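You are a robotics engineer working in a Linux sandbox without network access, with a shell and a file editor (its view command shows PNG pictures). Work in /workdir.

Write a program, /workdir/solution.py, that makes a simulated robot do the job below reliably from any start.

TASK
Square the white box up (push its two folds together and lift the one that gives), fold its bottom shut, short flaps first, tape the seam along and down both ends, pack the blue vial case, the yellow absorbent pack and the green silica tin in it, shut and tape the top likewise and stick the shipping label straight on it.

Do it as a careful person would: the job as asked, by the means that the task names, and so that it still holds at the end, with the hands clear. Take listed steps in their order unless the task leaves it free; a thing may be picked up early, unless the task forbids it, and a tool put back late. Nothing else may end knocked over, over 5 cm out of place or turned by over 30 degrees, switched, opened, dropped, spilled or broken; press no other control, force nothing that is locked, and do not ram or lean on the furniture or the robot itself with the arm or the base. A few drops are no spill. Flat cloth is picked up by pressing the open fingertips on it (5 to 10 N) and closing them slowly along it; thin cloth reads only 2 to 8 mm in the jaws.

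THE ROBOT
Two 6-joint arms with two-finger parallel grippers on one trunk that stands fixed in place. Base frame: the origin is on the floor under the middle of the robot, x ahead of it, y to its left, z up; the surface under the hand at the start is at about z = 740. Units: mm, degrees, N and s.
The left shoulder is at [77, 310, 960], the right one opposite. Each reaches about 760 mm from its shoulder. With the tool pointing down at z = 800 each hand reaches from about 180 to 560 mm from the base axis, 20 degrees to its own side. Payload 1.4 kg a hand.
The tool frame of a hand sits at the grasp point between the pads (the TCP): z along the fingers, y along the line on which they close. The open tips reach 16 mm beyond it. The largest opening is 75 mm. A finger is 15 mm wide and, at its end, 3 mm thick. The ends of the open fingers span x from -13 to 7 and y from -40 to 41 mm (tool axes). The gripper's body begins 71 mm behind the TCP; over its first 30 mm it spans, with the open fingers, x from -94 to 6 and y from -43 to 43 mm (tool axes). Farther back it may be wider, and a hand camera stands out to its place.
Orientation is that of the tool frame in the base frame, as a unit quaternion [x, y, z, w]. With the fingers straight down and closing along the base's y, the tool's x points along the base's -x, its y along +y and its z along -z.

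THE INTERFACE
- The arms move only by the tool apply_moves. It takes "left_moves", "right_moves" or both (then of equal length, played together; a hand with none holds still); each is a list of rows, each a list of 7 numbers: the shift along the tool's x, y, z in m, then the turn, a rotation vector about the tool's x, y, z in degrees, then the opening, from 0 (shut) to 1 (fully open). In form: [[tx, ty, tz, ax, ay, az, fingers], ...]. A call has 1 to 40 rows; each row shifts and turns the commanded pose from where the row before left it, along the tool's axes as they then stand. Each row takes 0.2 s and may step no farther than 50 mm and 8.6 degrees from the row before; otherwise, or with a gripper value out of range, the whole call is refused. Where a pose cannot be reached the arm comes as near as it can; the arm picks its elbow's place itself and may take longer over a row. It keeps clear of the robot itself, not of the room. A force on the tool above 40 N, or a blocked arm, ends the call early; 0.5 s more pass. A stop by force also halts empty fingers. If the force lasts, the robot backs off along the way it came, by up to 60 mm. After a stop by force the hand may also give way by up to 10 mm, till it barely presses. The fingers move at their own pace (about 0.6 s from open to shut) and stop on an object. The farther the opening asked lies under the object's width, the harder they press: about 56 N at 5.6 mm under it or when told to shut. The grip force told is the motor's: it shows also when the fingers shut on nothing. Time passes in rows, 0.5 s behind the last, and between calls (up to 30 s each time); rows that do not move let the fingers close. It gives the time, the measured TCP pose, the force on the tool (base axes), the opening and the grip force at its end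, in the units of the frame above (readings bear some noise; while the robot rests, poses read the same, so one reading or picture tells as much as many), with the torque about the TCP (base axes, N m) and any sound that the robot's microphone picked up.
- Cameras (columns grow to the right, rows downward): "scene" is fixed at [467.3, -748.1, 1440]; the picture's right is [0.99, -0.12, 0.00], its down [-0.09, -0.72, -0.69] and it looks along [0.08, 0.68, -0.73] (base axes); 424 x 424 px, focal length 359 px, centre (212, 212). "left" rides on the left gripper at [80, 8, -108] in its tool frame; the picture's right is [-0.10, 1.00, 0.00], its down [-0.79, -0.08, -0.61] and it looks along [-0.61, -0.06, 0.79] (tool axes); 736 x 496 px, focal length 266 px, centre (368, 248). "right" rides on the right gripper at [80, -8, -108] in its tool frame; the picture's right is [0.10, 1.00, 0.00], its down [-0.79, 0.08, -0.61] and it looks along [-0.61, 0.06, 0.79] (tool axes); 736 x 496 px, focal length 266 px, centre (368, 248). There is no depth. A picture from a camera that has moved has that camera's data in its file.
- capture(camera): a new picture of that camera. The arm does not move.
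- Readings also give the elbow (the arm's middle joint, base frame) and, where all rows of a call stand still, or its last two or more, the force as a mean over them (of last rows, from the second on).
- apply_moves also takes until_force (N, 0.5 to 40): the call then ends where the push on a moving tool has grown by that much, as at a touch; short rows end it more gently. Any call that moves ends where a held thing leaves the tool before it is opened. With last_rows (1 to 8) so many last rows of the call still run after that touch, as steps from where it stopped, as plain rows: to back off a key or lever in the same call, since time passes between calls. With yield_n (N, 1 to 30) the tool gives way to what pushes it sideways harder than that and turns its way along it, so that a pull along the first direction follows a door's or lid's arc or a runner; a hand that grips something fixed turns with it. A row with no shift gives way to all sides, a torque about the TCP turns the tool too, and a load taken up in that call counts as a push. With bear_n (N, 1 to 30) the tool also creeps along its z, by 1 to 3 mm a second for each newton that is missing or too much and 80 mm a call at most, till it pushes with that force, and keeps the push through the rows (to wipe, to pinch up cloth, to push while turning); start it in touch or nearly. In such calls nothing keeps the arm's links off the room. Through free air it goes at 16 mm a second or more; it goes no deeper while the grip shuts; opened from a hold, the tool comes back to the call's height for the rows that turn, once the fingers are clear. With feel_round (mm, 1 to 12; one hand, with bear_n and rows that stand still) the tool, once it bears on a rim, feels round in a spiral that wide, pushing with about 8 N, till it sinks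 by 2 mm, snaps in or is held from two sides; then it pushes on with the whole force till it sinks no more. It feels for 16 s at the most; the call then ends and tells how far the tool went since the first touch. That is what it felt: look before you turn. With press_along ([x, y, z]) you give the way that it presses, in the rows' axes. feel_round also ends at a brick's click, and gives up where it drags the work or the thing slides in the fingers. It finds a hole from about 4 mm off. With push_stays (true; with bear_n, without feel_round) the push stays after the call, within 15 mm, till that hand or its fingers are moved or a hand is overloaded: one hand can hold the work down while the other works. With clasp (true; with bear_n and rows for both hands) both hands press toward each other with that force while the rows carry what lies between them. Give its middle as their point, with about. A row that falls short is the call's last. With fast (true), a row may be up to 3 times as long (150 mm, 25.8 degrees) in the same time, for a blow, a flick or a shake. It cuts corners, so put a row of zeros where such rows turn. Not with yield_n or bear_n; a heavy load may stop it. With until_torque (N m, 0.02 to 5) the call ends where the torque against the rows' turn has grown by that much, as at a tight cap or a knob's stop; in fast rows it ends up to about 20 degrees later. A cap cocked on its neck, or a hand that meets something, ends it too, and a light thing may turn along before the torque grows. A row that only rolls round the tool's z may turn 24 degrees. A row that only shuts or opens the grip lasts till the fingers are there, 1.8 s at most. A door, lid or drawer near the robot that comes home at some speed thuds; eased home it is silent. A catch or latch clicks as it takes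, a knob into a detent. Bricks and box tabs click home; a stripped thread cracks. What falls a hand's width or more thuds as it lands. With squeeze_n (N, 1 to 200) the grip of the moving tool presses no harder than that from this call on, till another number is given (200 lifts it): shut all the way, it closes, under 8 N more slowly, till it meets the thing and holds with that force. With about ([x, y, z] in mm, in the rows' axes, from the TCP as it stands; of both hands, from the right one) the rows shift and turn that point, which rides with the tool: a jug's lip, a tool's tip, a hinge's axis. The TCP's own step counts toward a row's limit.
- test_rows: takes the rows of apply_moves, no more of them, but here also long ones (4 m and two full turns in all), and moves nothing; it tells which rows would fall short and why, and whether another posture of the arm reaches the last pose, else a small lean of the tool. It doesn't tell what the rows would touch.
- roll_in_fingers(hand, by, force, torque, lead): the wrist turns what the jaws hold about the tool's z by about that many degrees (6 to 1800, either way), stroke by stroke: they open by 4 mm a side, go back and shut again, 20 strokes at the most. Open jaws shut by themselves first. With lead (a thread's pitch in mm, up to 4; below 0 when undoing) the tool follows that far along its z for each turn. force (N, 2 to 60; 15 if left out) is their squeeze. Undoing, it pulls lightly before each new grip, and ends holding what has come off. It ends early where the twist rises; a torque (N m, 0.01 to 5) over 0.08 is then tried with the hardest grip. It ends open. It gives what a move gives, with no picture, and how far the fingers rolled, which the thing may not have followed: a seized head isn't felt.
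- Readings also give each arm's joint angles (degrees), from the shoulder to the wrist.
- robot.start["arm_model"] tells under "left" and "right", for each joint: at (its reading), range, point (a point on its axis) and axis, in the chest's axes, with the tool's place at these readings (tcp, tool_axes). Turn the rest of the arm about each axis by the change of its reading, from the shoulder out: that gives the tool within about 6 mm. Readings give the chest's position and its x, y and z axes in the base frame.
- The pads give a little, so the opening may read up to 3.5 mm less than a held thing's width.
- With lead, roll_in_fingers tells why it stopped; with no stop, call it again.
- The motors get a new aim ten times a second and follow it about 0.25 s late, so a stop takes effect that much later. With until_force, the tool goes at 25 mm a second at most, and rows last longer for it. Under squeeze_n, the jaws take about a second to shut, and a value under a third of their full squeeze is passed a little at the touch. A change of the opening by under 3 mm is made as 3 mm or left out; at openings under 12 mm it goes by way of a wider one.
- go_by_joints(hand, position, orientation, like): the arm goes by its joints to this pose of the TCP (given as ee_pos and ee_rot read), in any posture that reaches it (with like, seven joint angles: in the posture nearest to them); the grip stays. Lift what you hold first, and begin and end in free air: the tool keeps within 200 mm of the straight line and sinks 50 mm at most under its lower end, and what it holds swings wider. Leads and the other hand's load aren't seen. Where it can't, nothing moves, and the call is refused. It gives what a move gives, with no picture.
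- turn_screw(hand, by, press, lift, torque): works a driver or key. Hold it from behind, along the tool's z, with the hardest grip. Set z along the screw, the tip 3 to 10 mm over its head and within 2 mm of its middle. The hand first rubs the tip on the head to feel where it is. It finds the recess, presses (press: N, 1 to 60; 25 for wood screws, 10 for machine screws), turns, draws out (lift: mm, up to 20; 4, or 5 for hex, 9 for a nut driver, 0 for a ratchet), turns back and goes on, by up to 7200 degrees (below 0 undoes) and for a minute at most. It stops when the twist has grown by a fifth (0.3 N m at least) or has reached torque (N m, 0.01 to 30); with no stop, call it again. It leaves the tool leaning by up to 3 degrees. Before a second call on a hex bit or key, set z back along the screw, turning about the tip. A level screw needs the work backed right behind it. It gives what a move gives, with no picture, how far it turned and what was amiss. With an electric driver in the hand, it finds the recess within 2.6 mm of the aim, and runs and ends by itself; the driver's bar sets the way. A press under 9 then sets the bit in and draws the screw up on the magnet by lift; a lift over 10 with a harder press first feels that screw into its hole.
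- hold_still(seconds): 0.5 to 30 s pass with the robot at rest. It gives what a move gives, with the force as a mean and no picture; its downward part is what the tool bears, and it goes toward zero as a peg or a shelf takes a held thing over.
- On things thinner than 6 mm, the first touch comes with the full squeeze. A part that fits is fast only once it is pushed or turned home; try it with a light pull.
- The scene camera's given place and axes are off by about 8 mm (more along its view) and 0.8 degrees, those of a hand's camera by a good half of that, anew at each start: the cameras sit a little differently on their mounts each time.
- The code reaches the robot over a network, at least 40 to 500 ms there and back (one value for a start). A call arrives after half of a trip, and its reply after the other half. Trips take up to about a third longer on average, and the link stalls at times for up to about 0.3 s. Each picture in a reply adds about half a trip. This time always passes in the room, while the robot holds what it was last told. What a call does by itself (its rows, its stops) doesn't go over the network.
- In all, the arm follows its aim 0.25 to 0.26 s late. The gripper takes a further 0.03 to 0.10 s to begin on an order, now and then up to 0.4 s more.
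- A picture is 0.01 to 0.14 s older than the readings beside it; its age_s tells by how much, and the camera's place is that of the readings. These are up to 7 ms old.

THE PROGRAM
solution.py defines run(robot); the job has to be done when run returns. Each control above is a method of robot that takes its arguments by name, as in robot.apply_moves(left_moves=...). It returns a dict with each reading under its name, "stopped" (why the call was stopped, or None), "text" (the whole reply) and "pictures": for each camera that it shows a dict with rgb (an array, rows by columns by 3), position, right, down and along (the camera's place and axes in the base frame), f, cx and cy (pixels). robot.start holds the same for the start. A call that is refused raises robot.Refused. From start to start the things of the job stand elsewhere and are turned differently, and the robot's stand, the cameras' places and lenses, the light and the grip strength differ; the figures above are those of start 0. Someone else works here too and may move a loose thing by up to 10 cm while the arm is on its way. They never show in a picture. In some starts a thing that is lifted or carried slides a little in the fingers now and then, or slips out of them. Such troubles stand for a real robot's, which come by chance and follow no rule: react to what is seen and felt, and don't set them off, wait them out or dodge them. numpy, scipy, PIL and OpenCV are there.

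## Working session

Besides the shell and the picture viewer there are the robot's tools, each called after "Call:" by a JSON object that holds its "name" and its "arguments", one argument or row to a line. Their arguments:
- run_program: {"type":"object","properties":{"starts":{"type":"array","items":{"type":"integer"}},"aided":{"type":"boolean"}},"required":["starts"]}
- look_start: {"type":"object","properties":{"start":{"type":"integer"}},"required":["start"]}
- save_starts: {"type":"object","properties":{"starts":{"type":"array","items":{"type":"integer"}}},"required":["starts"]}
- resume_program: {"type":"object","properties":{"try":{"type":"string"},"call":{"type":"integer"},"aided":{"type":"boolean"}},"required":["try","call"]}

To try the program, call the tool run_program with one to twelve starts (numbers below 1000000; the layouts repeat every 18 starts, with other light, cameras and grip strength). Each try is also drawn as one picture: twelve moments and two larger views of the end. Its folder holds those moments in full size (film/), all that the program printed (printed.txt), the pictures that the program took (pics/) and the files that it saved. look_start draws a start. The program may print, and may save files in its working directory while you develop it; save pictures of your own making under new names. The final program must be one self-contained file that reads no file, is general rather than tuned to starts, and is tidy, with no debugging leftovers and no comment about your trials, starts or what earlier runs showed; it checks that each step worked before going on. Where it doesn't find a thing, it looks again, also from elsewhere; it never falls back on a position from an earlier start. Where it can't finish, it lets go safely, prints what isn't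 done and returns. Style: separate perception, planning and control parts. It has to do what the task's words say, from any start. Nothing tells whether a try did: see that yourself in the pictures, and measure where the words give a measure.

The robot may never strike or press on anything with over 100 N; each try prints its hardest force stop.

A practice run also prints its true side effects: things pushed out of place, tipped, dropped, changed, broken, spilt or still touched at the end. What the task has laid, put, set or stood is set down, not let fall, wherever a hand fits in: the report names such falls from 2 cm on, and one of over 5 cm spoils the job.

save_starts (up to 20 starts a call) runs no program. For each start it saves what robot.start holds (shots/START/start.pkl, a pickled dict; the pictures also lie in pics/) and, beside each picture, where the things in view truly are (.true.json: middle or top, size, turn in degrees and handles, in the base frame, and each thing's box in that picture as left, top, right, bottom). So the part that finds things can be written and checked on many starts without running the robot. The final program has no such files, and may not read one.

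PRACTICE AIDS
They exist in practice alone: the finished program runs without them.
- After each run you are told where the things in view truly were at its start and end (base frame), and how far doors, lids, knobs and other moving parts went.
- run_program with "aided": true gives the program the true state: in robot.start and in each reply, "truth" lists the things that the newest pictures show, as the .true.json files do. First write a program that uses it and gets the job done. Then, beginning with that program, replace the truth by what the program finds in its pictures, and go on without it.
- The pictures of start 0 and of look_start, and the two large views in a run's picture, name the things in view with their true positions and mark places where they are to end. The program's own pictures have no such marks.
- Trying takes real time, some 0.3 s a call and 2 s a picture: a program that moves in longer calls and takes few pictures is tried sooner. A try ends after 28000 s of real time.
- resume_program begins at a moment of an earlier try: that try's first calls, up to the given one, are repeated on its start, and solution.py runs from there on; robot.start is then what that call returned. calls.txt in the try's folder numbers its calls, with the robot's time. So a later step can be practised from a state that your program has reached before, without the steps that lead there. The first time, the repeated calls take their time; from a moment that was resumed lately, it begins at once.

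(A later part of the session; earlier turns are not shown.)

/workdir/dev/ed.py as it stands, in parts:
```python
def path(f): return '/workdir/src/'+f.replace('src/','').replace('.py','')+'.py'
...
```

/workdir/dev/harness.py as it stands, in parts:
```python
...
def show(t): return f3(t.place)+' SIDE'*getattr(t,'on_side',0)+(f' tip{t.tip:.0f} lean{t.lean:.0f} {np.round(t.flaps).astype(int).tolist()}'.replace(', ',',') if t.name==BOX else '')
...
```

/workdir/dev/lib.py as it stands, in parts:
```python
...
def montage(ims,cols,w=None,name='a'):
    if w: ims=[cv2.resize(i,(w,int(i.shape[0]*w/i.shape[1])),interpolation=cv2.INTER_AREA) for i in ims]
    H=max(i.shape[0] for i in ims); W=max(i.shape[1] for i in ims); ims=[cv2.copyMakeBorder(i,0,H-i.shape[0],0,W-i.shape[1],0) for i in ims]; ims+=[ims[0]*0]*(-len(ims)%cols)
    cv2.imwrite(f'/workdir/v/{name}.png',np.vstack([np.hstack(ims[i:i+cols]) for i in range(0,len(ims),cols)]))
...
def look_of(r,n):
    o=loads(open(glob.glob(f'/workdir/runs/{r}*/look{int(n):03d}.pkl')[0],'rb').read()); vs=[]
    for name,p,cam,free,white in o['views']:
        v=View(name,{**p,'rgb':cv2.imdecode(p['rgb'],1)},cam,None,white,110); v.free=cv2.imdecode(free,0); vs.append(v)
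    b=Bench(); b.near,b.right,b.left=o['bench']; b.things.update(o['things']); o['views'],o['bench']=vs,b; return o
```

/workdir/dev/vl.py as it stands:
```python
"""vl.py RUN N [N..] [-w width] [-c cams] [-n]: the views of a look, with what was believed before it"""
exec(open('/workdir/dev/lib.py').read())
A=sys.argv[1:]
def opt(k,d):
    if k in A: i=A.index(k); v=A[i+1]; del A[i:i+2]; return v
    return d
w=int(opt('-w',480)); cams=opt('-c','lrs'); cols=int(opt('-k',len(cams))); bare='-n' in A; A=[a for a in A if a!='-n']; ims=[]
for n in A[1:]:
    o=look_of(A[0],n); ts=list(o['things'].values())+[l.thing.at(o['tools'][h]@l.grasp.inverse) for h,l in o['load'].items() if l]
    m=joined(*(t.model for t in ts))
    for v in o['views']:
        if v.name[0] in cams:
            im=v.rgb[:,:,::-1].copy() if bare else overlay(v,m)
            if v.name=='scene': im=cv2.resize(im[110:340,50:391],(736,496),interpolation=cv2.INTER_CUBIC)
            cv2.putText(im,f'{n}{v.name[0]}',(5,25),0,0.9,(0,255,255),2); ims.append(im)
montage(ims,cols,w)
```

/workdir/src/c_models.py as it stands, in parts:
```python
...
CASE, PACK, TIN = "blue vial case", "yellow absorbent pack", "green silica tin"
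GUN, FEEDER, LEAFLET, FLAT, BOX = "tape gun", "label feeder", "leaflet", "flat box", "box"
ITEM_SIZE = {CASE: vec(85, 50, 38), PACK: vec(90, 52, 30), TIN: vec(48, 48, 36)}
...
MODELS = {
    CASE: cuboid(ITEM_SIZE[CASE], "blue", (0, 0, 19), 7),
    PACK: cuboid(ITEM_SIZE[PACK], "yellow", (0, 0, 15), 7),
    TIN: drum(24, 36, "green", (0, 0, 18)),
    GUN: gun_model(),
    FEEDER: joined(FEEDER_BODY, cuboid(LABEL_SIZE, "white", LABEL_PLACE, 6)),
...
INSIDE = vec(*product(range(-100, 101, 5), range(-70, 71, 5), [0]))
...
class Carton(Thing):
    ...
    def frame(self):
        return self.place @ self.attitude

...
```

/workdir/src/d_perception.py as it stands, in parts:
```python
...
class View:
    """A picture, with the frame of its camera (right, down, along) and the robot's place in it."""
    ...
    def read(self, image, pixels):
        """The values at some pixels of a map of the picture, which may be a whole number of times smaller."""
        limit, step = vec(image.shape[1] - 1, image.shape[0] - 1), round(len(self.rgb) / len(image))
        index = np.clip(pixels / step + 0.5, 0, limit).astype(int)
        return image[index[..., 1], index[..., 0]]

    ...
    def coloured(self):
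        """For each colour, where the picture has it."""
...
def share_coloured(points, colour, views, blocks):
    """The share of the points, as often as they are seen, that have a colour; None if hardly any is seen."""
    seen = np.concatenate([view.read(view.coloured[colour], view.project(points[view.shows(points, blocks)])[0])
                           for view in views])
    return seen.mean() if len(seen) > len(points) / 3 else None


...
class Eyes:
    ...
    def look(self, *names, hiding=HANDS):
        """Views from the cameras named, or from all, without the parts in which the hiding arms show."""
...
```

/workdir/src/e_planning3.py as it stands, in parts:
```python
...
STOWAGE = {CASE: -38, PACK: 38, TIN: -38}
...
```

```bash
cd /workdir && grep -n "" runs/114_start26/log.txt | sed -n '/== 10 /,/r486/p' | cut -c1-200; grep -E "^(45[0-9]|46[0-9]) " runs/114_start26/moves.txt | cut -c1-230
```

```text
126:== 10 call 411 t=917
127:   shut and tape the top
128: taping ->(496,-178,138) w3.6 3s  xtures/0@finish24=4
129: shifting  w0.0 1s  
130:  [415] box (427,-13,86) tip0 lean0 [90,90,0,0] T (428,-24,85) z792 tip0 wall88 bb90 rb90 lb90 fb90 rt89 lt84 1s
131:  [422] box (497,-180,136) tip0 lean0 [90,90,0,0] T (494,-187,135) z792 tip0 wall88 bb90 rb90 lb90 fb90 rt89 lt84 1s
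132: taping  w3.6 0s  xtures/0@finish24=4
133: bending  w0.3 2s  
134:  [426] box (488,-173,135) tip0 lean0 [90,90,0,0] T (486,-182,134) z792 tip0 wall88 bb90 rb90 lb90 rt88 lt84 1s
135: bending  w3.5 1s  fing1@bend6=4
136:  [434] box (488,-174,134) tip0 lean0 [90,90,32,0] T (484,-185,134) z792 tip0 wall88 bb90 lb90 bt31 rt89 lt84 1s
137: folding_long  w0.8 0s  
138:  [442] box (485,-177,135) tip0 lean0 [90,90,32,36] T (480,-190,135) z792 tip0 wall89 bb90 rb90 fb90 bt31 rt89 lt86 ft34 1s
139:  [449] box (482,-178,134) tip0 lean0 [90,90,46,46] T (480,-190,135) z792 tip0 wall89 bb90 bt47 rt89 lt87 ft46 2s
140: taping  w3.9 2s  xtures/0@finish21=4
141: taking_gun  w0.0 0s  
142:  [453] pe gun (521,-427,62) T (517,-435,61) z769 0s
143:  [457] pe gun (521,-425,62) T (517,-435,61) z769 0s
144: taping  w3.9 2s  xtures/0@finish21=4
145:  [461] heard None stopped stopped in row 13 (right hand): the held thing left the tool; the commanded pose is now the measured one
146:A try failed, as a move was stopped: stopped in row 13 (right hand): the held thing left the tool; the commanded pose is now the measured one.
147:== r463 call 463 t=1039
148:  [473] box (482,-179,134) tip0 lean0 [90,90,46,46] T (480,-190,135) z792 tip0 wall89 bt47 rt89 lt87 ft46 1s
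149:  [476] pe gun (706,-479,72) T  1s
150: taping  w3.6 2s  xtures/0@finish24=4
151: FAIL taking_gun (706,-479,72) marg1@ready0=181 xtures/0@take2=54
152: FAIL parking_gun (706,-479,72) marg1@ready0=161 xtures/0@ready0=51 box/2@carry6=11
153:A try failed, as there is no room to work on the tape gun.
154:== r476 call 476 t=1052
155:  [486] box (483,-178,134) tip0 lean0 [90,90,46,46] T (480,-190,135) z792 tip0 wall89 bb90 bt47 rt89 lt87 ft46 1s
156: taping  w3.7 2s  xtures/0@finish22=4
157: FAIL taking_gun (706,-479,72) marg1@ready0=181 xtures/0@take2=54
158: FAIL parking_gun (706,-479,72) marg1@ready0=161 xtures/0@ready0=51 box/2@carry7=11
159:A try failed, as there is no room to work on the tape gun.
160:== r486 call 486 t=1074
450 prepare 30r | r at [497 -529 819] off [-0.9 -6. -2.3] 0d ask [0 0 0] push [2 0 -1] F [-1 1 0] w 52.1 | l at [319 222 984] off [-6. -2. -0.6] 1d ask [0 0 0] push [2 0 -3] F [1 0 0] w 74.9
454 prepare 1r | r at [498 -529 819] off [-1.8 -6.3 -2.3] 1d ask [0 0 0] push [2 0 -1] F [-1 0 -1] w 52.1 | l at [319 222 984] off [-6. -2. -0.6] 1d ask [0 0 0] push [2 0 -3] F [1 0 0] w 74.9
455 pick_up 3r | r at [501 -522 790] off [-2. -4.8 -0.3] 0d ask [0 0 0] push [2 1 -2] F [-5 5 0] w 52.1
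458 pick_up 5r | r at [507 -512 747] off [-1.8 -5.3 0.2] 0d ask [0 0 0] push [2 1 -3] F [-2 2 2] w 52.1
459 pick_up 2r | r at [507 -512 747] off [-1.6 -5.1 -0.9] 0d ask [0 0 0] push [2 1 -2] F [-4 3 1] w 21.7
460 pick_up 6r | r at [507 -512 807] off [-1.2 -4.3 -2.8] 0d ask [0 0 0] push [1 1 5] F [0 0 -9] w 23.9
463 tape 39r | r at [640 -310 1006] off [-36.1 -145.1 -61.3] 107d ask [0 0 0] push [0 0 0] F [-3 1 -2] w 0.0 | l at [424 -118 945] off [-12.4 199.3 66.9] 16d ask [0 0 0] push [0 0 0] F [0 0 0] w 74.9
466 withdraw 2r | l at [412 81 1012] off [0. 0. 0.] 0d ask [0 0 0] push [0 0 0] F [0 1 -1] w 74.9
467 withdraw 10r | l at [376 109 1078] off [0.5 0.8 -0.9] 0d ask [0 0 0] push [-1 0 1] F [0 -1 -2] w 74.9
468 withdraw 2r | r at [604 -455 945] off [-0.7 0.4 -2.1] 0d ask [0 0 0] push [-1 -1 1] F [4 -3 1] w 14.1
469 withdraw 11r | r at [557 -476 1005] off [1.3 -1.2 -1.5] 0d ask [0 0 0] push [-1 0 1] F [5 -3 1] w 14.1
```

```bash
cd /workdir && export OMP_NUM_THREADS=1; ls runs/114_start26/look4[5-8]*; python dev/vl.py 114_start26 457 473 476 -w 460 -c lrs -n; cat dev/drystubs.py; grep "truly\|gun" runs/114_start26/printed.txt | head -3 | cut -c1-100; grep -h "pick_up 6r" runs/1[01][0-4]_start*/moves.txt | grep -o "w [0-9.]*" | sort | uniq -c | sort -k3 -n | tr '\n' ' '
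```

```text
runs/114_start26/look453.pkl
runs/114_start26/look457.pkl
runs/114_start26/look473.pkl
runs/114_start26/look476.pkl
runs/114_start26/look486.pkl
rf=Route.find
def rf2(s,*a,**k):
    t=time.process_time()
    try: w=rf(s,*a,**k)
    except Trouble: print('   ROUTE FAIL',s.hand,s.ends,s.margin); raise
    if time.process_time()-t>3: print(f'   route {s.hand} {time.process_time()-t:.0f}s',len(w),s.ends)
    return w
Route.find=rf2
Bench.find=lambda s,name,*a: name in s.things
fit_across=lambda *a:3
share_coloured=lambda p,c,*a:0 if c=='pale' or len(p)==len(UNDER_LABEL) else 1
def lf(s):
    recipe=s.prepare(opening.given(height=UPPER_LAYER),FLAT); sc=recipe(s.things[FLAT]); s.arms.follow(sc['sound']+sc['take']+sc['lift'],4); s.things.pop(FLAT); return sc
Job.lift_fold=lf
slide_in_jaws=lambda *a:0
_pl=Arms._play
def _pl2(s,*a): _pl(s,*a); s.heard='rip'
Arms._play=_pl2
[476]  FAIL taking_gun (706,-479,72) marg1@ready0=181 xtures/0@take2=54
[476]  FAIL parking_gun (706,-479,72) marg1@ready0=161 xtures/0@ready0=51 box/2@carry6=11
[476] A try failed, as there is no room to work on the tape gun.
     17 w 21.7      45 w 21.8       8 w 21.9       1 w 22.0       1 w 23.9       1 w 37.8       1 w 46.5       2 w 46.7       3 w 46.8       2 w 46.9       3 w 47.0       8 w 47.1       5 w 47.2       3 w 47.3       1 w 47.6       1 w 49.6       4 w 49.8      13 w 49.9       4 w 50.0       2 w 50.1       3 w 50.2       1 w 51.4       1 w 51.5       1 w 51.6       9 w 51.7      19 w 51.8       5 w 51.9       1 w 52.0       1 w 52.1       1 w 52.3       1 w 52.5 
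```

View /workdir/v/a.png

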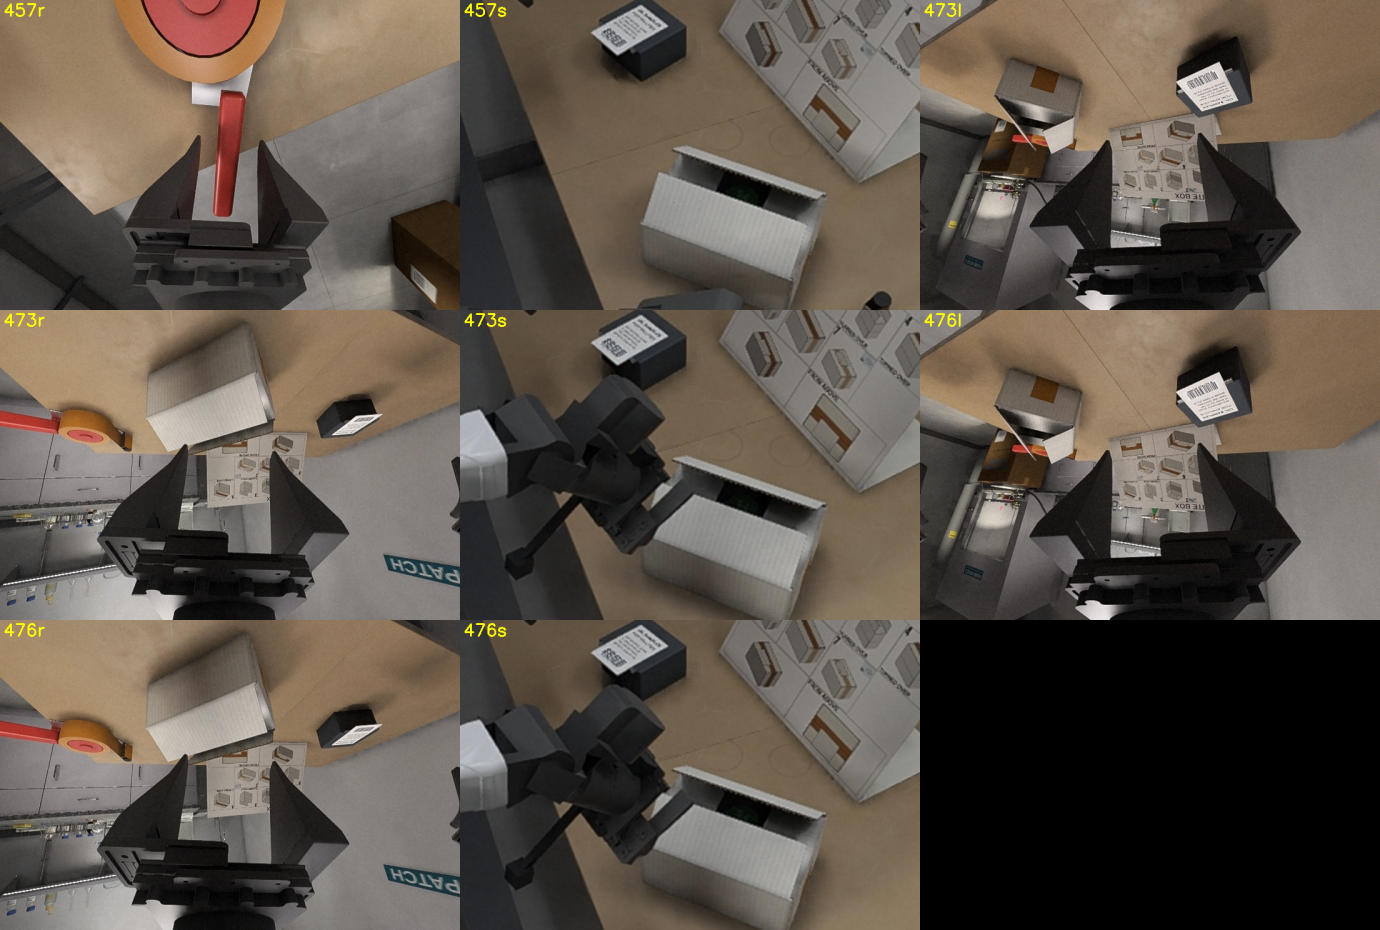

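```bash
cd /workdir && sed -n '/^class Planner/,$p' src/e_planning2.py; sed -n 1,45p src/e_planning2.py; sed -n 55,92p src/c_models.py
```

```text
class Planner:
    """Tunes a recipe till its poses are within reach and clear of what stands about."""

    def __init__(self, bench, offsets, thing, *also_handled):
        self.bench, self.offsets, self.thing, self.also_handled = bench, offsets, thing, also_handled
        handled = [one.name for one in (thing, *also_handled)]
        others = [other for other in bench.things.values() if other.name not in handled]
        groups = [bench.fixtures] + [other.model.blocks for other in others]
        self.names = np.array(["fixtures"] + [other.name for other in others])
        self.blocks = [b for group in groups for b in group]
        self.firsts = np.cumsum([0] + [len(group) for group in groups[:-1]])
        self.already = np.max([self._crowding(one.model) for one in (thing, *also_handled)], axis=0)
        self._postures = {}

    def plan(self, recipe, movable=(), content_with=AMPLE):
        """A plan for the thing where it stands if that will do, and round the movable items if that can be."""
        plan = self._plan_at(recipe, None, movable)
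        if plan.worst > content_with and recipe.station:
            shifted = self._plan_at(recipe, recipe.station, movable)
            if shifted.worst < plan.worst - 2 * (plan.worst < BEARABLE):
                plan = shifted
        if plan.worst > BEARABLE:
            raise NoRoom(f"there is no room to work on the {self.thing.name}")
        return plan

    def _plan_at(self, recipe, station, movable):
        plan = self._tune(recipe, station, movable)
        if plan.worst < BEARABLE and plan.in_the_way:
            around = self._tune(recipe.like(plan.values), station, ())
            if around.worst < AMPLE:
                return around
        return plan

    def _tune(self, recipe, station, movable):
        ranges = {name: free for name, free in recipe.free.items() if isinstance(free, tuple)}
        choices = {name: free for name, free in recipe.free.items() if isinstance(free, list)}
        choices = [dict(zip(choices, chosen)) for chosen in product(*choices.values())]
        low, usual, high = np.array([*ranges.values(), *(station or ())], float).reshape(-1, 3).T
        scale, fixed = (high - low) / 4, ~np.isin(self.names, list(movable))
        low, high = (low - usual) / scale, (high - usual) / scale

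        def weigh(steps, chosen):
            numbers = usual + steps * scale
            values = {**dict(zip(ranges, numbers)), **chosen}
            place = level(*numbers[-3:]) if station else None
            script = recipe(self.thing.at(place or self.thing.place), *self.also_handled, **values)
            own, others = self.shortfalls(script)
            misfit = np.concatenate([own.ravel(), others[:, fixed].ravel()])
            in_the_way = self.names[~fixed & (others.max(0) > AMPLE)].tolist()
            return np.concatenate([misfit, 0.7 * steps]), Plan(values, place, script, misfit.max(), in_the_way)

        def best(starts, count):
            return sorted(starts, key=lambda start: np.linalg.norm(weigh(*start)[0]))[:count]

        def starts():
            yield from best([(0 * usual, chosen) for chosen in choices], 2)
            random = np.random.default_rng(0)
            yield from best([(0.8 * random.uniform(low, high), choices[k % len(choices)])
                             for k in range(5 * len(usual))], 8)

        plans = []
        for steps, chosen in starts():
            if len(usual):
                steps = descend(lambda steps: weigh(steps, chosen)[0], steps, low, high)
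            plans.append(weigh(steps, chosen)[1])
            good_enough = min(AMPLE + 0.8 * (len(plans) - 1), BEARABLE - 0.5)
            if min(plan.worst for plan in plans) < good_enough or recipe.station and not station:
                break
        return min(plans, key=lambda plan: plan.worst)

    def _nearness(self, shape, wanted):
        return shortfall(np.minimum.reduceat(gaps(shape, self.blocks), self.firsts), wanted)

    def _crowding(self, model):
        """How far a thing comes too near to each of the others and, last, to the table's edge."""
        low = model.edges[model.edges[:, 2] < TABLE + 14]
        return np.append(self._nearness(bulk(model), 22), shortfall(self.bench.inset(low).min(initial=99) + 35, 35))

    def _posture(self, hand, aim):
        key = hand, aim.grip, aim.tool.p.tobytes(), aim.tool.R.tobytes(), aim.push.tobytes()
        if key not in self._postures:
            if len(self._postures) > 1000:
                self._postures.clear()
            q, told = joints_at(hand, aim.tool), told_joints(hand, aim, self.offsets[hand])
            shape = arm_shape(hand, q, aim.grip)
            fingers, rest = (Balls(*(part[(shape.radii == 0) == kind] for part in shape)) for kind in (True, False))
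            margin = min(joint_margin(q), joint_margin(told) + 1)
            self._postures[key] = Posture(
                shape, fingers, rest, guarded(hand, told, arm_shape(hand, told, aim.grip)),
                shortfall((margin, gaps(rest, [self.bench.table])[0]), (12, 14)), self._nearness(shape, 20))
        return self._postures[key]

    def shortfalls(self, script):
        """For each pose: those of the hands at their work, and those toward each other thing."""
        own, others = [], []
        for pose in script.poses:
            mine, near = np.zeros(11), np.zeros((4, len(self.names)))
            arms = [self._posture(hand, aim) for hand, aim in pose.aims.items()]
            for k, arm in enumerate(arms):
                mine[4 * k:4 * k + 2], near[k] = arm.strain, arm.nearness
                if pose.worked:
                    mine[4 * k + 2] = shortfall(gaps(arm.rest, pose.worked.blocks).min(), 10)
                    mine[4 * k + 3] = shortfall(gaps(arm.fingers, pose.worked.blocks).min() + 11 * pose.touching, 8)
            if len(arms) == 2:
                room = gap_between(arms[0].as_told, arms[1].as_told)
                mine[8] = shortfall(min(room, gap_between(arms[0].shape, arms[1].shape)) if room < 70 else room, 30)
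            if pose.carried:
                near[2] = self._nearness(bulk(pose.carried), 16)
                if len(arms) == 2:
                    mine[9] = shortfall(gaps(arms[1].shape, pose.carried.blocks).min(), 14)
                elif pose.worked and not pose.touching:
                    mine[9] = shortfall(gaps(bulk(pose.carried), pose.worked.blocks).min(), 25)
            if pose.worked:
                *near[3], mine[10] = np.maximum(self._crowding(pose.worked) - self.already, 0)
            own.append(mine if pose.binding else AMPLE * mine / (mine + 8))
            others.append(near if pose.binding else AMPLE * near / (near + 8))
        return np.array(own), np.vstack(others)

    def free_spot(self, hand, sweep):
        """A place for the thing within easy reach, well away from all else and from a sweep."""
        spots = GRID[::3, ::3].reshape(-1, 3)
        reach = np.linalg.norm((spots - arm_base(hand))[:, :2], axis=1)
        spots = spots[(reach > 260) & (reach < 500) & (self.bench.inset(spots) > 45) & (spots[:, 1] < self.bench.left - 130)]
        reach = np.linalg.norm((spots - arm_base(hand))[:, :2], axis=1)
        low = sweep.centres[:, 2] - sweep.radii < TABLE + 60
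        swept = (cdist(spots[:, :2], sweep.centres[low, :2]) - sweep.radii[low]).min(1, initial=999)
        beside = np.array([gaps(balls((spot + UP * 25, 0)), self.blocks).min() for spot in spots])
        worth = (np.minimum(swept, 110) + np.minimum(beside, 100) + 0.25 * np.minimum(SIDE[hand] * spots[:, 1], 450)
                 - 0.05 * np.linalg.norm(spots - self.thing.place.p, axis=1) - 0.6 * np.maximum(reach - 410, 0))
        size = self.thing.size[0] / 2
        worth[(swept < size + 20) | (beside < size + 20)] = -np.inf
        if np.isinf(worth.max(initial=-np.inf)):
            raise Trouble(f"there is no free place for the {self.thing.name}")
        return spots[worth.argmax()]


def descend(misfit, values, low, high):
    """The values between bounds, sought from the ones given, that make the sum of squared misfits small."""
    now = misfit(values)
    for _ in range(10):
        if np.abs(now).max() < 1.5:
            break
        slopes = np.column_stack([misfit(values + step * 0.05) - now for step in np.eye(len(values))]) / 0.05
        pull = -slopes.T @ now
        slopes[:, ((values <= low) & (pull < 0)) | ((values >= high) & (pull > 0))] = 0
        trials = [np.clip(values - np.linalg.solve(slopes.T @ slopes + damping * np.eye(len(values)), slopes.T @ now),
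                          low, high) for damping in (0.3, 5, 60, 800)]
        after, best = min(((misfit(trial), trial) for trial in trials), key=lambda pair: pair[0] @ pair[0])
        gain = now @ now - after @ after
        if gain > 0:
            values, now = best, after
        if gain < 1 + 0.03 * now @ now:
            break
    return values


# --- scripts, and how they are fitted to the table ------------------------------------

# The aims of the hands, the model of the thing that they work on, whether the fingers may touch
# it, the model of a thing that the first of the hands carries, and whether the pose is binding.
Pose = namedtuple("Pose", "aims worked touching carried binding")
Plan = namedtuple("Plan", "values place script worst in_the_way")
# An arm's shape: whole, in two parts, and as the robot takes it to be; its shortfalls toward
# its joints' limits and the table, and those toward the things that stand about.
Posture = namedtuple("Posture", "shape fingers rest as_told strain nearness")
# A shortfall is 0 where there is ample room and 10 where there is none left.
AMPLE, BEARABLE = 4.0, 7.5


class Script(dict):
    """Named runs of poses. A hand that has no aim in a pose stays where it is."""

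    def add(self, name, worked=None, touching=True, carried=None, **aims):
        self.setdefault(name, []).append(Pose(aims, worked, touching, carried, True))

    def then(self, following):
        """Makes the place at which this script ends suit the one that is to follow."""
        self["then"] = [pose._replace(binding=False) for pose in following.poses[::2]]
        return self

    @property
    def poses(self):
        aims, poses = {}, []
        for pose in (pose for run in self.values() for pose in run):
            aims = {**pose.aims, **{hand: aim for hand, aim in aims.items() if hand not in pose.aims}}
            poses.append(pose._replace(aims=aims))
        return poses

    @property
    def sweep(self):
        """Balls for all that moves."""
        groups = []
        for pose in self.poses:
            groups += [arm_shape(hand, joints_at(hand, aim.tool), aim.grip) for hand, aim in pose.aims.items()]
            groups += [bulk(model) for model in (pose.worked, pose.carried) if model]
        return balls(*groups)


class Recipe:
    runs = [line(a, b, spacing) for a, b in corners]
    tangents = [np.tile(unit(run[-1] - run[0]), (len(run), 1)) for run in runs]
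    return Model(np.vstack(runs), np.vstack(tangents), np.zeros((0, 3)), np.array([], str), [])


def skin_of(model):
    return model._replace(edges=model.edges[:0], tangents=model.tangents[:0])


def edges_of(model):
    return model._replace(skin=model.skin[:0], colours=model.colours[:0])


def fingers_model():
    """The outline of the open fingers as their own camera sees it, in the tool's axes."""
    edges = vec(((3.3, 3.6, 16), (7.7, 6.2, -16)), ((7.7, 6.7, -18), (7.7, 17.6, -43)),
                ((-11.3, 1.2, 16), (-31.3, 0.5, -17)), ((3.7, 1.4, 18), (-8.3, 1.2, 18)))
    edges = edges + vec(0, FULL_OPENING / 2, 0)
    return outline([*edges, *(edges * vec(1, -1, 1))], 3)


# --- things that lie on the table; their frames are on it -----------------------------

CASE, PACK, TIN = "blue vial case", "yellow absorbent pack", "green silica tin"
GUN, FEEDER, LEAFLET, FLAT, BOX = "tape gun", "label feeder", "leaflet", "flat box", "box"
ITEM_SIZE = {CASE: vec(85, 50, 38), PACK: vec(90, 52, 30), TIN: vec(48, 48, 36)}
LABEL, BARE_FEEDER = "shipping label", "empty feeder"
LOOSE = (*ITEM_SIZE, GUN, FEEDER)
LABEL_SIZE, LABEL_PLACE, LABEL_PINCH = vec(114, 76, 0), vec(-25.7, 0, 75.5), 17.0
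LABEL_BED = vec(*product(range(-40, 21, 6), range(-28, 29, 7), [LABEL_PLACE[2]]))
ROLLER, ROLLER_RADIUS, HANDLE = vec(104.5, -59.5, 29), 12.0, vec(-125, -27.5, 29)
HUB, HUB_RADIUS = vec(0, 0, 54), 37.5

# How each thing is held: its width in the fingers, how far they open for it, the squeeze, and its weight.
Holding = namedtuple("Holding", "width opening squeeze weight")
HOLDING = {CASE: Holding(50, 1.0, 15, 1), PACK: Holding(51, 1.0, 10, 0.5), TIN: Holding(48, 1.0, 15, 0.5),
           GUN: Holding(21, 0.7, 200, 4), LABEL: Holding(0, 0.45, 200, 0)}
```

```bash
cd /workdir && echo ---42; grep -n "" runs/114_start42/log.txt | sed -n '/== 6 /,/r425/p' | cut -c1-190; echo ---41; sed -n 1,40p runs/114_start41/log.txt | cut -c1-190
```

```text
---42
110:== 6 call 330 t=766
111:   pack the blue vial case
112: packing  w0.2 0s  
113:  [334] l case (430,455,25) T (422,456,-153) z759 0s
114:  [338] l case (430,454,26) T (422,456,-153) z759 0s
115:  [345] box (402,-11,88) tip0 lean0 [0,0,0,0] T (401,-9,89) z792 tip0 wall89 bb90 rb90 fb90 1s
116: peering  w0.2 0s  
117:  [353] box (401,-9,88) tip0 lean0 [0,0,0,0] T (401,-9,89) z792 tip0 wall89 bb90 lb90 rb90 fb90 1s
118:A try failed, as the blue vial case is not to be seen in the box.
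119:== r355 call 355 t=809
120:  [365] box (401,-12,88) tip0 lean0 [0,0,0,0] T (401,-9,89) z792 tip0 wall89 bb90 lb90 rb90 fb90 1s
121:  [368] l case NOT FOUND, guess  T (434,-12,90) z766 0s
122:  [372] l case NOT FOUND, guess  T (434,-12,90) z766 0s
123:  [376] l case NOT FOUND, guess  T (434,-12,90) z766 0s
124:  [380] l case NOT FOUND, guess  T (434,-12,90) z766 0s
125:  [384] l case NOT FOUND, guess  T (434,-12,90) z766 0s
126: peering  w0.2 0s  
127:  [388] box (400,-10,88) tip0 lean0 [0,0,0,0] T (401,-9,89) z792 tip0 wall89 bb90 lb90 rb90 fb90 1s
128:A try failed, as the blue vial case is not to be seen in the box.
129:== r390 call 390 t=852
130:  [400] box (402,-11,88) tip0 lean0 [0,0,0,0] T (401,-9,89) z792 tip0 wall89 bb90 lb90 rb90 fb90 1s
131:  [403] l case NOT FOUND, guess  T (434,-12,90) z766 0s
132:  [407] l case NOT FOUND, guess  T (434,-12,90) z766 0s
133:  [411] l case NOT FOUND, guess  T (434,-12,90) z766 0s
134:  [415] l case NOT FOUND, guess  T (434,-12,90) z766 0s
135:  [419] l case NOT FOUND, guess  T (434,-12,90) z766 0s
136: peering  w0.2 0s  
137:  [423] box (401,-11,88) tip0 lean0 [0,0,0,0] T (401,-9,89) z792 tip0 wall89 bb90 lb90 fb90 1s
138:A try failed, as the blue vial case is not to be seen in the box.
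139:== r425 call 425 t=894
---41
== 0 call 0 t=0
   find the things
== 1 call 29 t=46
   square the box up
 opening ->(450,-11,17) w3.3 8s  xtures/0@then26=3
 dragging  w2.2 0s  
 opening ->(450,-11,17) w3.3 5s  xtures/0@then26=3
 dragging  w0.0 0s  
  [51] at box (457,-8,15) T (464,-20,14) 1s
 opening ->(450,-11,17) w3.3 5s  xtures/0@then26=3
 dragging  w0.0 0s  
  [55] at box (458,-9,15) T (464,-20,14) 0s
  [62] at box (456,-10,14) T (463,-20,13) 0s
 opening ->(450,-12,17) w3.3 5s  xtures/0@then26=3
 dragging  w0.0 0s  
  [66] at box (458,-10,14) T (463,-20,13) 0s
  [73] at box (454,-10,15) T (462,-20,14) 1s
 opening ->(450,-12,17) w3.3 5s  xtures/0@then26=3
 dragging  w0.0 0s  
  [77] at box (457,-10,15) T (462,-20,14) 0s
  [84] at box (455,-10,14) T (461,-21,13) 1s
 opening ->(450,-13,17) w3.3 5s  xtures/0@then26=3
 dragging  w0.0 0s  
  [88] at box (456,-11,15) T (461,-21,13) 0s
  [95] at box (454,-11,14) T (461,-21,13) 1s
 opening ->(450,-14,17) w3.3 5s  xtures/0@then26=3
 dragging  w0.0 0s  
  [99] at box (456,-11,14) T (461,-21,13) 0s
  [106] at box (453,-10,15) T (460,-21,14) 0s
A try failed, as no room can be made to work on the flat box.
== r106 call 106 t=181
  [116] at box (455,-10,15) T (460,-21,14) 0s
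 opening ->(450,-11,17) w3.3 6s  xtures/0@then26=3
 dragging  w0.0 0s  
  [120] at box (454,-10,15) T (460,-21,14) 0s
  [127] at box (454,-11,15) T (460,-21,14) 0s
 opening  w5.6 0s  xtures/0@then26=3 feeder/3@rest16=6
  [131] at box (455,-10,15) T (460,-21,14) 0s
  [146] box (442,40,104) tip90 lean7 [0,0,0,0] T (448,32,102) z818 tip90 wall82  3s
== 2 call 146 t=264
```

```bash
cd /workdir && export OMP_NUM_THREADS=1; cat > dev/t2.py <<'E'
import sys,glob,re
sys.path.insert(0,'dev')
from lib import *
ims=[]
for r in sorted(glob.glob('runs/1[01][0-4]_start*')):
    log=open(r+'/log.txt').read().split('\n'); out=[]; name=None
    for i,l in enumerate(log):
        if l.startswith('   pack the '): name=l[12:]
        if l.startswith(' peering') and 'box (' in log[i+1]:
            n=int(re.findall(r'\[(\d+)\]',log[i+1])[0]); fs=[int(re.findall(r'look(\d+)',f)[0]) for f in glob.glob(r+'/look*')]; m=min(k for k in fs if k>n)
            o=look_of(r[5:],m); s=share_coloured(o['things'][BOX].frame@INSIDE,MODELS[name].colours[0],o['views'],()); out.append(f'{s or 0:.3f}')
            if r.endswith('114_start42') and len(ims)<6: ims.append(o['views'][0].rgb[:,:,::-1]); ims.append(np.dstack([o['views'][0].coloured['blue']*np.uint8(255)]*3)) if len(ims)==1 else 0
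    print(r[5:],*out)
montage(ims,3,480)
E
python dev/t2.py
```

```text
100_start0 0.065 0.056 0.054
100_start1 0.047 0.049 0.029
100_start2 0.060 0.053 0.049
100_start3 0.035 0.041 0.018
100_start4 0.059 0.026 0.042
100_start6 0.073 0.071 0.081
101_start25 0.046 0.047 0.078
101_start27 0.056 0.047 0.062
101_start28 0.047
101_start29 0.064 0.023 0.069
101_start31 0.043 0.000 0.045 0.045
101_start32 0.057 0.052 0.042
101_start33 0.044 0.062
101_start34 0.040 0.043 0.032
102_start28
103_start28
104_start23
104_start26
104_start28 0.034
104_start30 0.074 0.031 0.089
104_start35 0.052 0.020
104_start36 0.051 0.056 0.074
104_start37
104_start38 0.030 0.023 0.067
110_start26
111_start37
112_start37
113_start37
114_start23 0.075 0.016 0.065
114_start26 0.070 0.040 0.062
114_start37 0.053 0.045 0.034
114_start39 0.036 0.058 0.032
114_start40 0.128 0.023 0.055
114_start41 0.061 0.020 0.074
114_start42 0.017 0.017 0.018 0.017 0.020 0.044 0.065
114_start43 0.029 0.044 0.072
```

View /workdir/v/a.png

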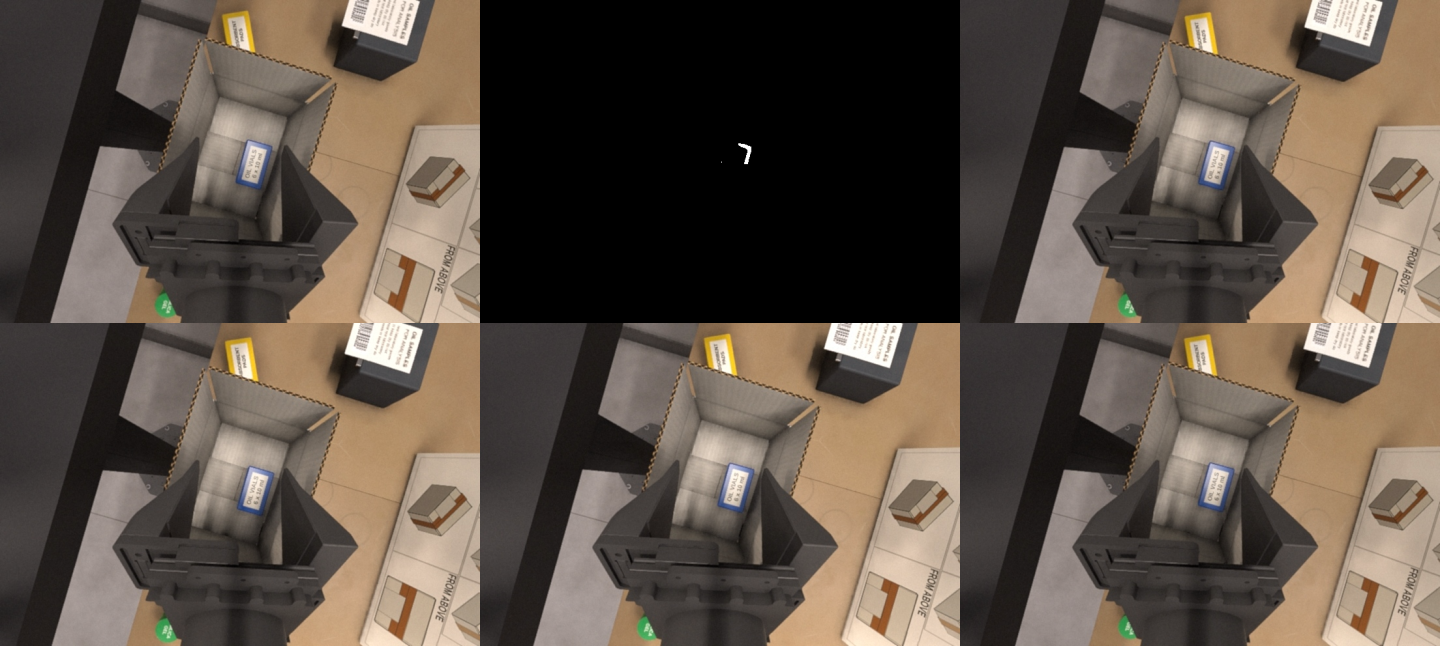

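```bash
cd /workdir && export OMP_NUM_THREADS=1; cat > dev/t2.py <<'E'
import sys,glob,re
sys.path.insert(0,'dev')
from lib import *
P={};
for r in sorted(glob.glob('runs/1[01][0-4]_start*')):
    log=open(r+'/log.txt').read().split('\n'); name=None
    for i,l in enumerate(log):
        if l.startswith('   pack the '): name=l[12:]
        if l.startswith(' peering') and 'box (' in log[i+1]:
            n=int(re.findall(r'\[(\d+)\]',log[i+1])[0]); fs=[int(re.findall(r'look(\d+)',f)[0]) for f in glob.glob(r+'/look*')]; m=min(k for k in fs if k>n)
            o=look_of(r[5:],m); v=o['views'][0]; v2=View(v.name,v.picture,v.camera,None,v.white)
            for k,nm in enumerate(STOWAGE):
                if k>=list(STOWAGE).index(name):
                    for tag,vv in (('mask',v),('bare',v2)):
                        P.setdefault((nm[:5],nm==name,tag),[]).append(share_coloured(o['things'][BOX].frame@INSIDE,MODELS[nm].colours[0],[vv],()) or 0)
for k,v in sorted(P.items()): v=np.sort(v); print(k,len(v),np.round(1000*(v[:6] if k[1] else v[-6:])))
E
python dev/t2.py; echo ---37; sed -n 3,16p runs/114_start37/log.txt | cut -c1-200; grep -E "^(3[0-9]|4[0-6]) " runs/114_start37/moves.txt | cut -c1-250;  echo ---40; grep -n "" runs/114_start40/log.txt | sed -n '/== 6 /,/== 7 /p' | cut -c1-190
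```

```text
('blue ', True, 'bare') 28 [26. 31. 32. 35. 36. 36.]
('blue ', True, 'mask') 28 [17. 17. 17. 18. 20. 29.]
('green', False, 'bare') 56 [0 0 0 0 0 0]
('green', False, 'mask') 56 [0 0 0 0 0 0]
('green', True, 'bare') 24 [24. 29. 30. 32. 32. 40.]
('green', True, 'mask') 24 [18. 29. 32. 32. 34. 42.]
('yello', False, 'bare') 28 [0 0 0 0 0 0]
('yello', False, 'mask') 28 [0 0 0 0 0 0]
('yello', True, 'bare') 28 [ 0. 17. 19. 19. 20. 21.]
('yello', True, 'mask') 28 [ 0. 16. 20. 20. 23. 23.]
---37
== 1 call 29 t=51
   square the box up
 opening  w2.6 2s ['pack'] 
 setting_aside  w0.6 0s  
  [42] heard None stopped stopped in row 12 (left hand): the force on the tool passed its limit at 46 N (the readings are from after the stop); the commanded pose is now the measured one
A try failed, as a move was stopped: stopped in row 12 (left hand): the force on the tool passed its limit at 46 N (the readings are from after the stop); the commanded pose is now the measured one.
== r43 call 43 t=93
  [55] l case (380,536,54) T (375,530,54) z759 1s
  [55] at box (515,-71,-8) T (511,-70,-8) 0s
 opening  w2.6 2s ['pack'] 
 setting_aside  w0.0 0s  
  [59] t pack (457,215,37) T (451,214,-142) z755 0s
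  [63] t pack (459,217,37) T (451,214,-142) z755 0s
  [73] t pack (445,412,38) T (438,409,-142) z755 0s
30 prepare 11r | l at [451 211 820] off [-1.5 -0.7 -0. ] 0d ask [0 0 0] push [0 0 0] F [-4 1 0] w 75.0 | r at [319 -222 984] off [0.9 -0.5 0.1] 0d ask [0 0 0] push [-1 0 0] F [-1 0 0] w 75.0
34 prepare 1r | l at [451 212 820] off [-0.8 -1. -0.5] 0d ask [0 0 0] push [0 1 1] F [-3 1 0] w 75.0 | r at [319 -222 984] off [0.9 -0.5 0.1] 0d ask [0 0 0] push [-1 0 0] F [-1 0 -1] w 75.0
35 pick_up 3r | l at [453 214 790] off [-1. -1.1 0.8] 0d ask [0 0 0] push [0 0 -1] F [-2 0 0] w 75.0
38 pick_up 5r | l at [457 216 745] off [-1.8 -2.8 1.6] 0d ask [0 0 0] push [0 0 -2] F [0 0 1] w 75.0
39 pick_up 2r | l at [457 216 745] off [-1.7 -1.9 0.2] 0d ask [0 0 0] push [0 1 0] F [0 0 1] w 51.7
40 pick_up 6r | l at [457 216 800] off [-1.6 -1.2 -0.3] 0d ask [0 0 0] push [0 1 2] F [0 0 -2] w 51.4
41 move_thing 16r | l at [416 501 800] off [2.2 -2.9 0.5] 1d ask [0 0 0] push [-1 1 1] F [-3 -2 0] w 51.4
43 put_down 12r | l at [416 501 745] off [1. -3.5 38.1] 1d ask [0 0 0] push [0 0 -1] F [-1 -1 2] w 51.4
46 withdraw 2r | r at [320 -223 984] off [0. 0. 0.] 0d ask [0 0 0] push [0 0 0] F [0 1 1] w 75.0
---40
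87:== 6 call 289 t=712
88:   pack the blue vial case
89: FAIL packing (411,78,80) body1@lower6=13
90: setting_aside  w0.0 0s  
91:  [293] l case (469,543,-109) T (479,534,70) z759 0s
92:  [297] l case (469,545,-109) T (479,534,70) z759 0s
93:  [307] l case (370,321,-109) T (374,315,70) z759 0s
94: packing  w0.2 0s  
95:  [311] l case (368,319,-109) T (374,315,70) z759 0s
96:  [315] l case (369,320,-109) T (374,315,70) z759 0s
97:  [319] heard None stopped stopped in row 14 (left hand): the held thing left the tool; the commanded pose is now the measured one
98:A try failed, as a move was stopped: stopped in row 14 (left hand): the held thing left the tool; the commanded pose is now the measured one.
99:== r320 call 320 t=774
100:  [330] box (412,-21,88) tip0 lean0 [0,0,0,0] T (412,-26,87) z792 tip0 wall88 lb90 bb90 rb90 1s
101:  [333] l case (532,139,-62) SIDE T (534,134,-65) z765 1s
102: packing  w0.0 0s  
103:  [337] l case (533,135,-64) SIDE T (534,134,-65) z765 0s
104:  [341] l case (528,139,-64) SIDE T (534,134,-65) z765 1s
105:  [342] heard None stopped stopped in row 4 (left hand): the force on the tool passed its limit at 40 N (the readings are from after the stop); the commanded pose is now the measured one
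106:A try failed, as a move was stopped: stopped in row 4 (left hand): the force on the tool passed its limit at 40 N (the readings are from after the stop); the commanded pose is now the me
107:== r343 call 343 t=803
108:  [353] box (399,-29,80) tip0 lean0 [0,0,0,0] T (398,-34,79) z792 tip0 wall88 lb90 fb90 bb90 rb90 1s
109: packing  w0.0 0s  
110:  [357] l case (534,134,-65) SIDE T (534,134,-65) z765 0s
111:  [361] l case (534,135,-65) SIDE T (534,134,-65) z765 0s
112:  [368] box (400,-28,80) tip0 lean0 [0,0,0,0] T (398,-34,79) z792 tip0 wall88 fb90 bb90 rb90 1s
113: peering  w0.1 0s  
114:  [376] box (399,-24,80) tip0 lean0 [0,0,0,0] T (400,-31,78) z792 tip0 wall88 lb90 fb90 bb90 rb90 1s
115:== 7 call 378 t=864
```

```bash
cd /workdir && export OMP_NUM_THREADS=1; cat > dev/t2.py <<'E'
import sys,glob,re
sys.path.insert(0,'dev')
from lib import *
for n in (33,37,55):
    o=look_of('114_start37',n); print(n,{k[-5:]:show(t) for k,t in o['things'].items() if k in ITEM_SIZE},'T',o['truth'].get(CASE,{}).get('centre'),o['truth'].get(CASE,{}).get('n'))
E
python dev/t2.py;  grep -E "^(33[0-9]|34[0-6]) " runs/114_start40/moves.txt | cut -c1-200; python dev/vl.py 114_start40 337 341 353 -w 460 -c ls -n
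```

```text
33 {' case': '(461,378,42)', ' pack': '(455,214,38)', 'a tin': '(447,-351,1)'} T [455.0, 374.0, 759.0] 33
37 {' case': '(461,378,42)', ' pack': '(456,215,38)', 'a tin': '(447,-351,1)'} T [455.0, 374.0, 759.0] 37
55 {' case': '(461,378,42)', 'a tin': '(447,-351,1)', ' pack': '(456,215,38)'} T [375.0, 530.0, 759.0] 55
334 prepare 14r | l at [534 136 838] off [0.6 -0.6 6.6] 1d ask [0 0 0] push [0 0 -7] F [-5 4 6] w 74.9 | r at [319 -222 984] off [-2.3 0.5 0.3] 0d ask [0 0 0] push [2 1 -3] F [-1 0 0] w 75.0
338 prepare 1r | l at [535 132 838] off [2.3 -0.5 6.2] 1d ask [0 0 0] push [1 0 -7] F [-4 3 6] w 74.9 | r at [319 -222 984] off [-2.3 0.5 0.3] 0d ask [0 0 0] push [2 1 -3] F [0 -1 0] w 75.0
339 pick_up 3r | l at [538 125 809] off [-1.4 -5.2 21.1] 4d ask [0 0 0] push [4 1 -24] F [0 10 29] w 74.5
343 pick_up 5r | l at [542 115 765] off [29.4 -25.6 72.4] 14d ask [0 0 0] push [0 0 -2] F [4 -1 1] w 74.9
346 withdraw 2r | l at [572 90 838] off [1.2 -0.4 1.6] 0d ask [0 0 0] push [0 0 -1] F [-4 2 0] w 74.9
```

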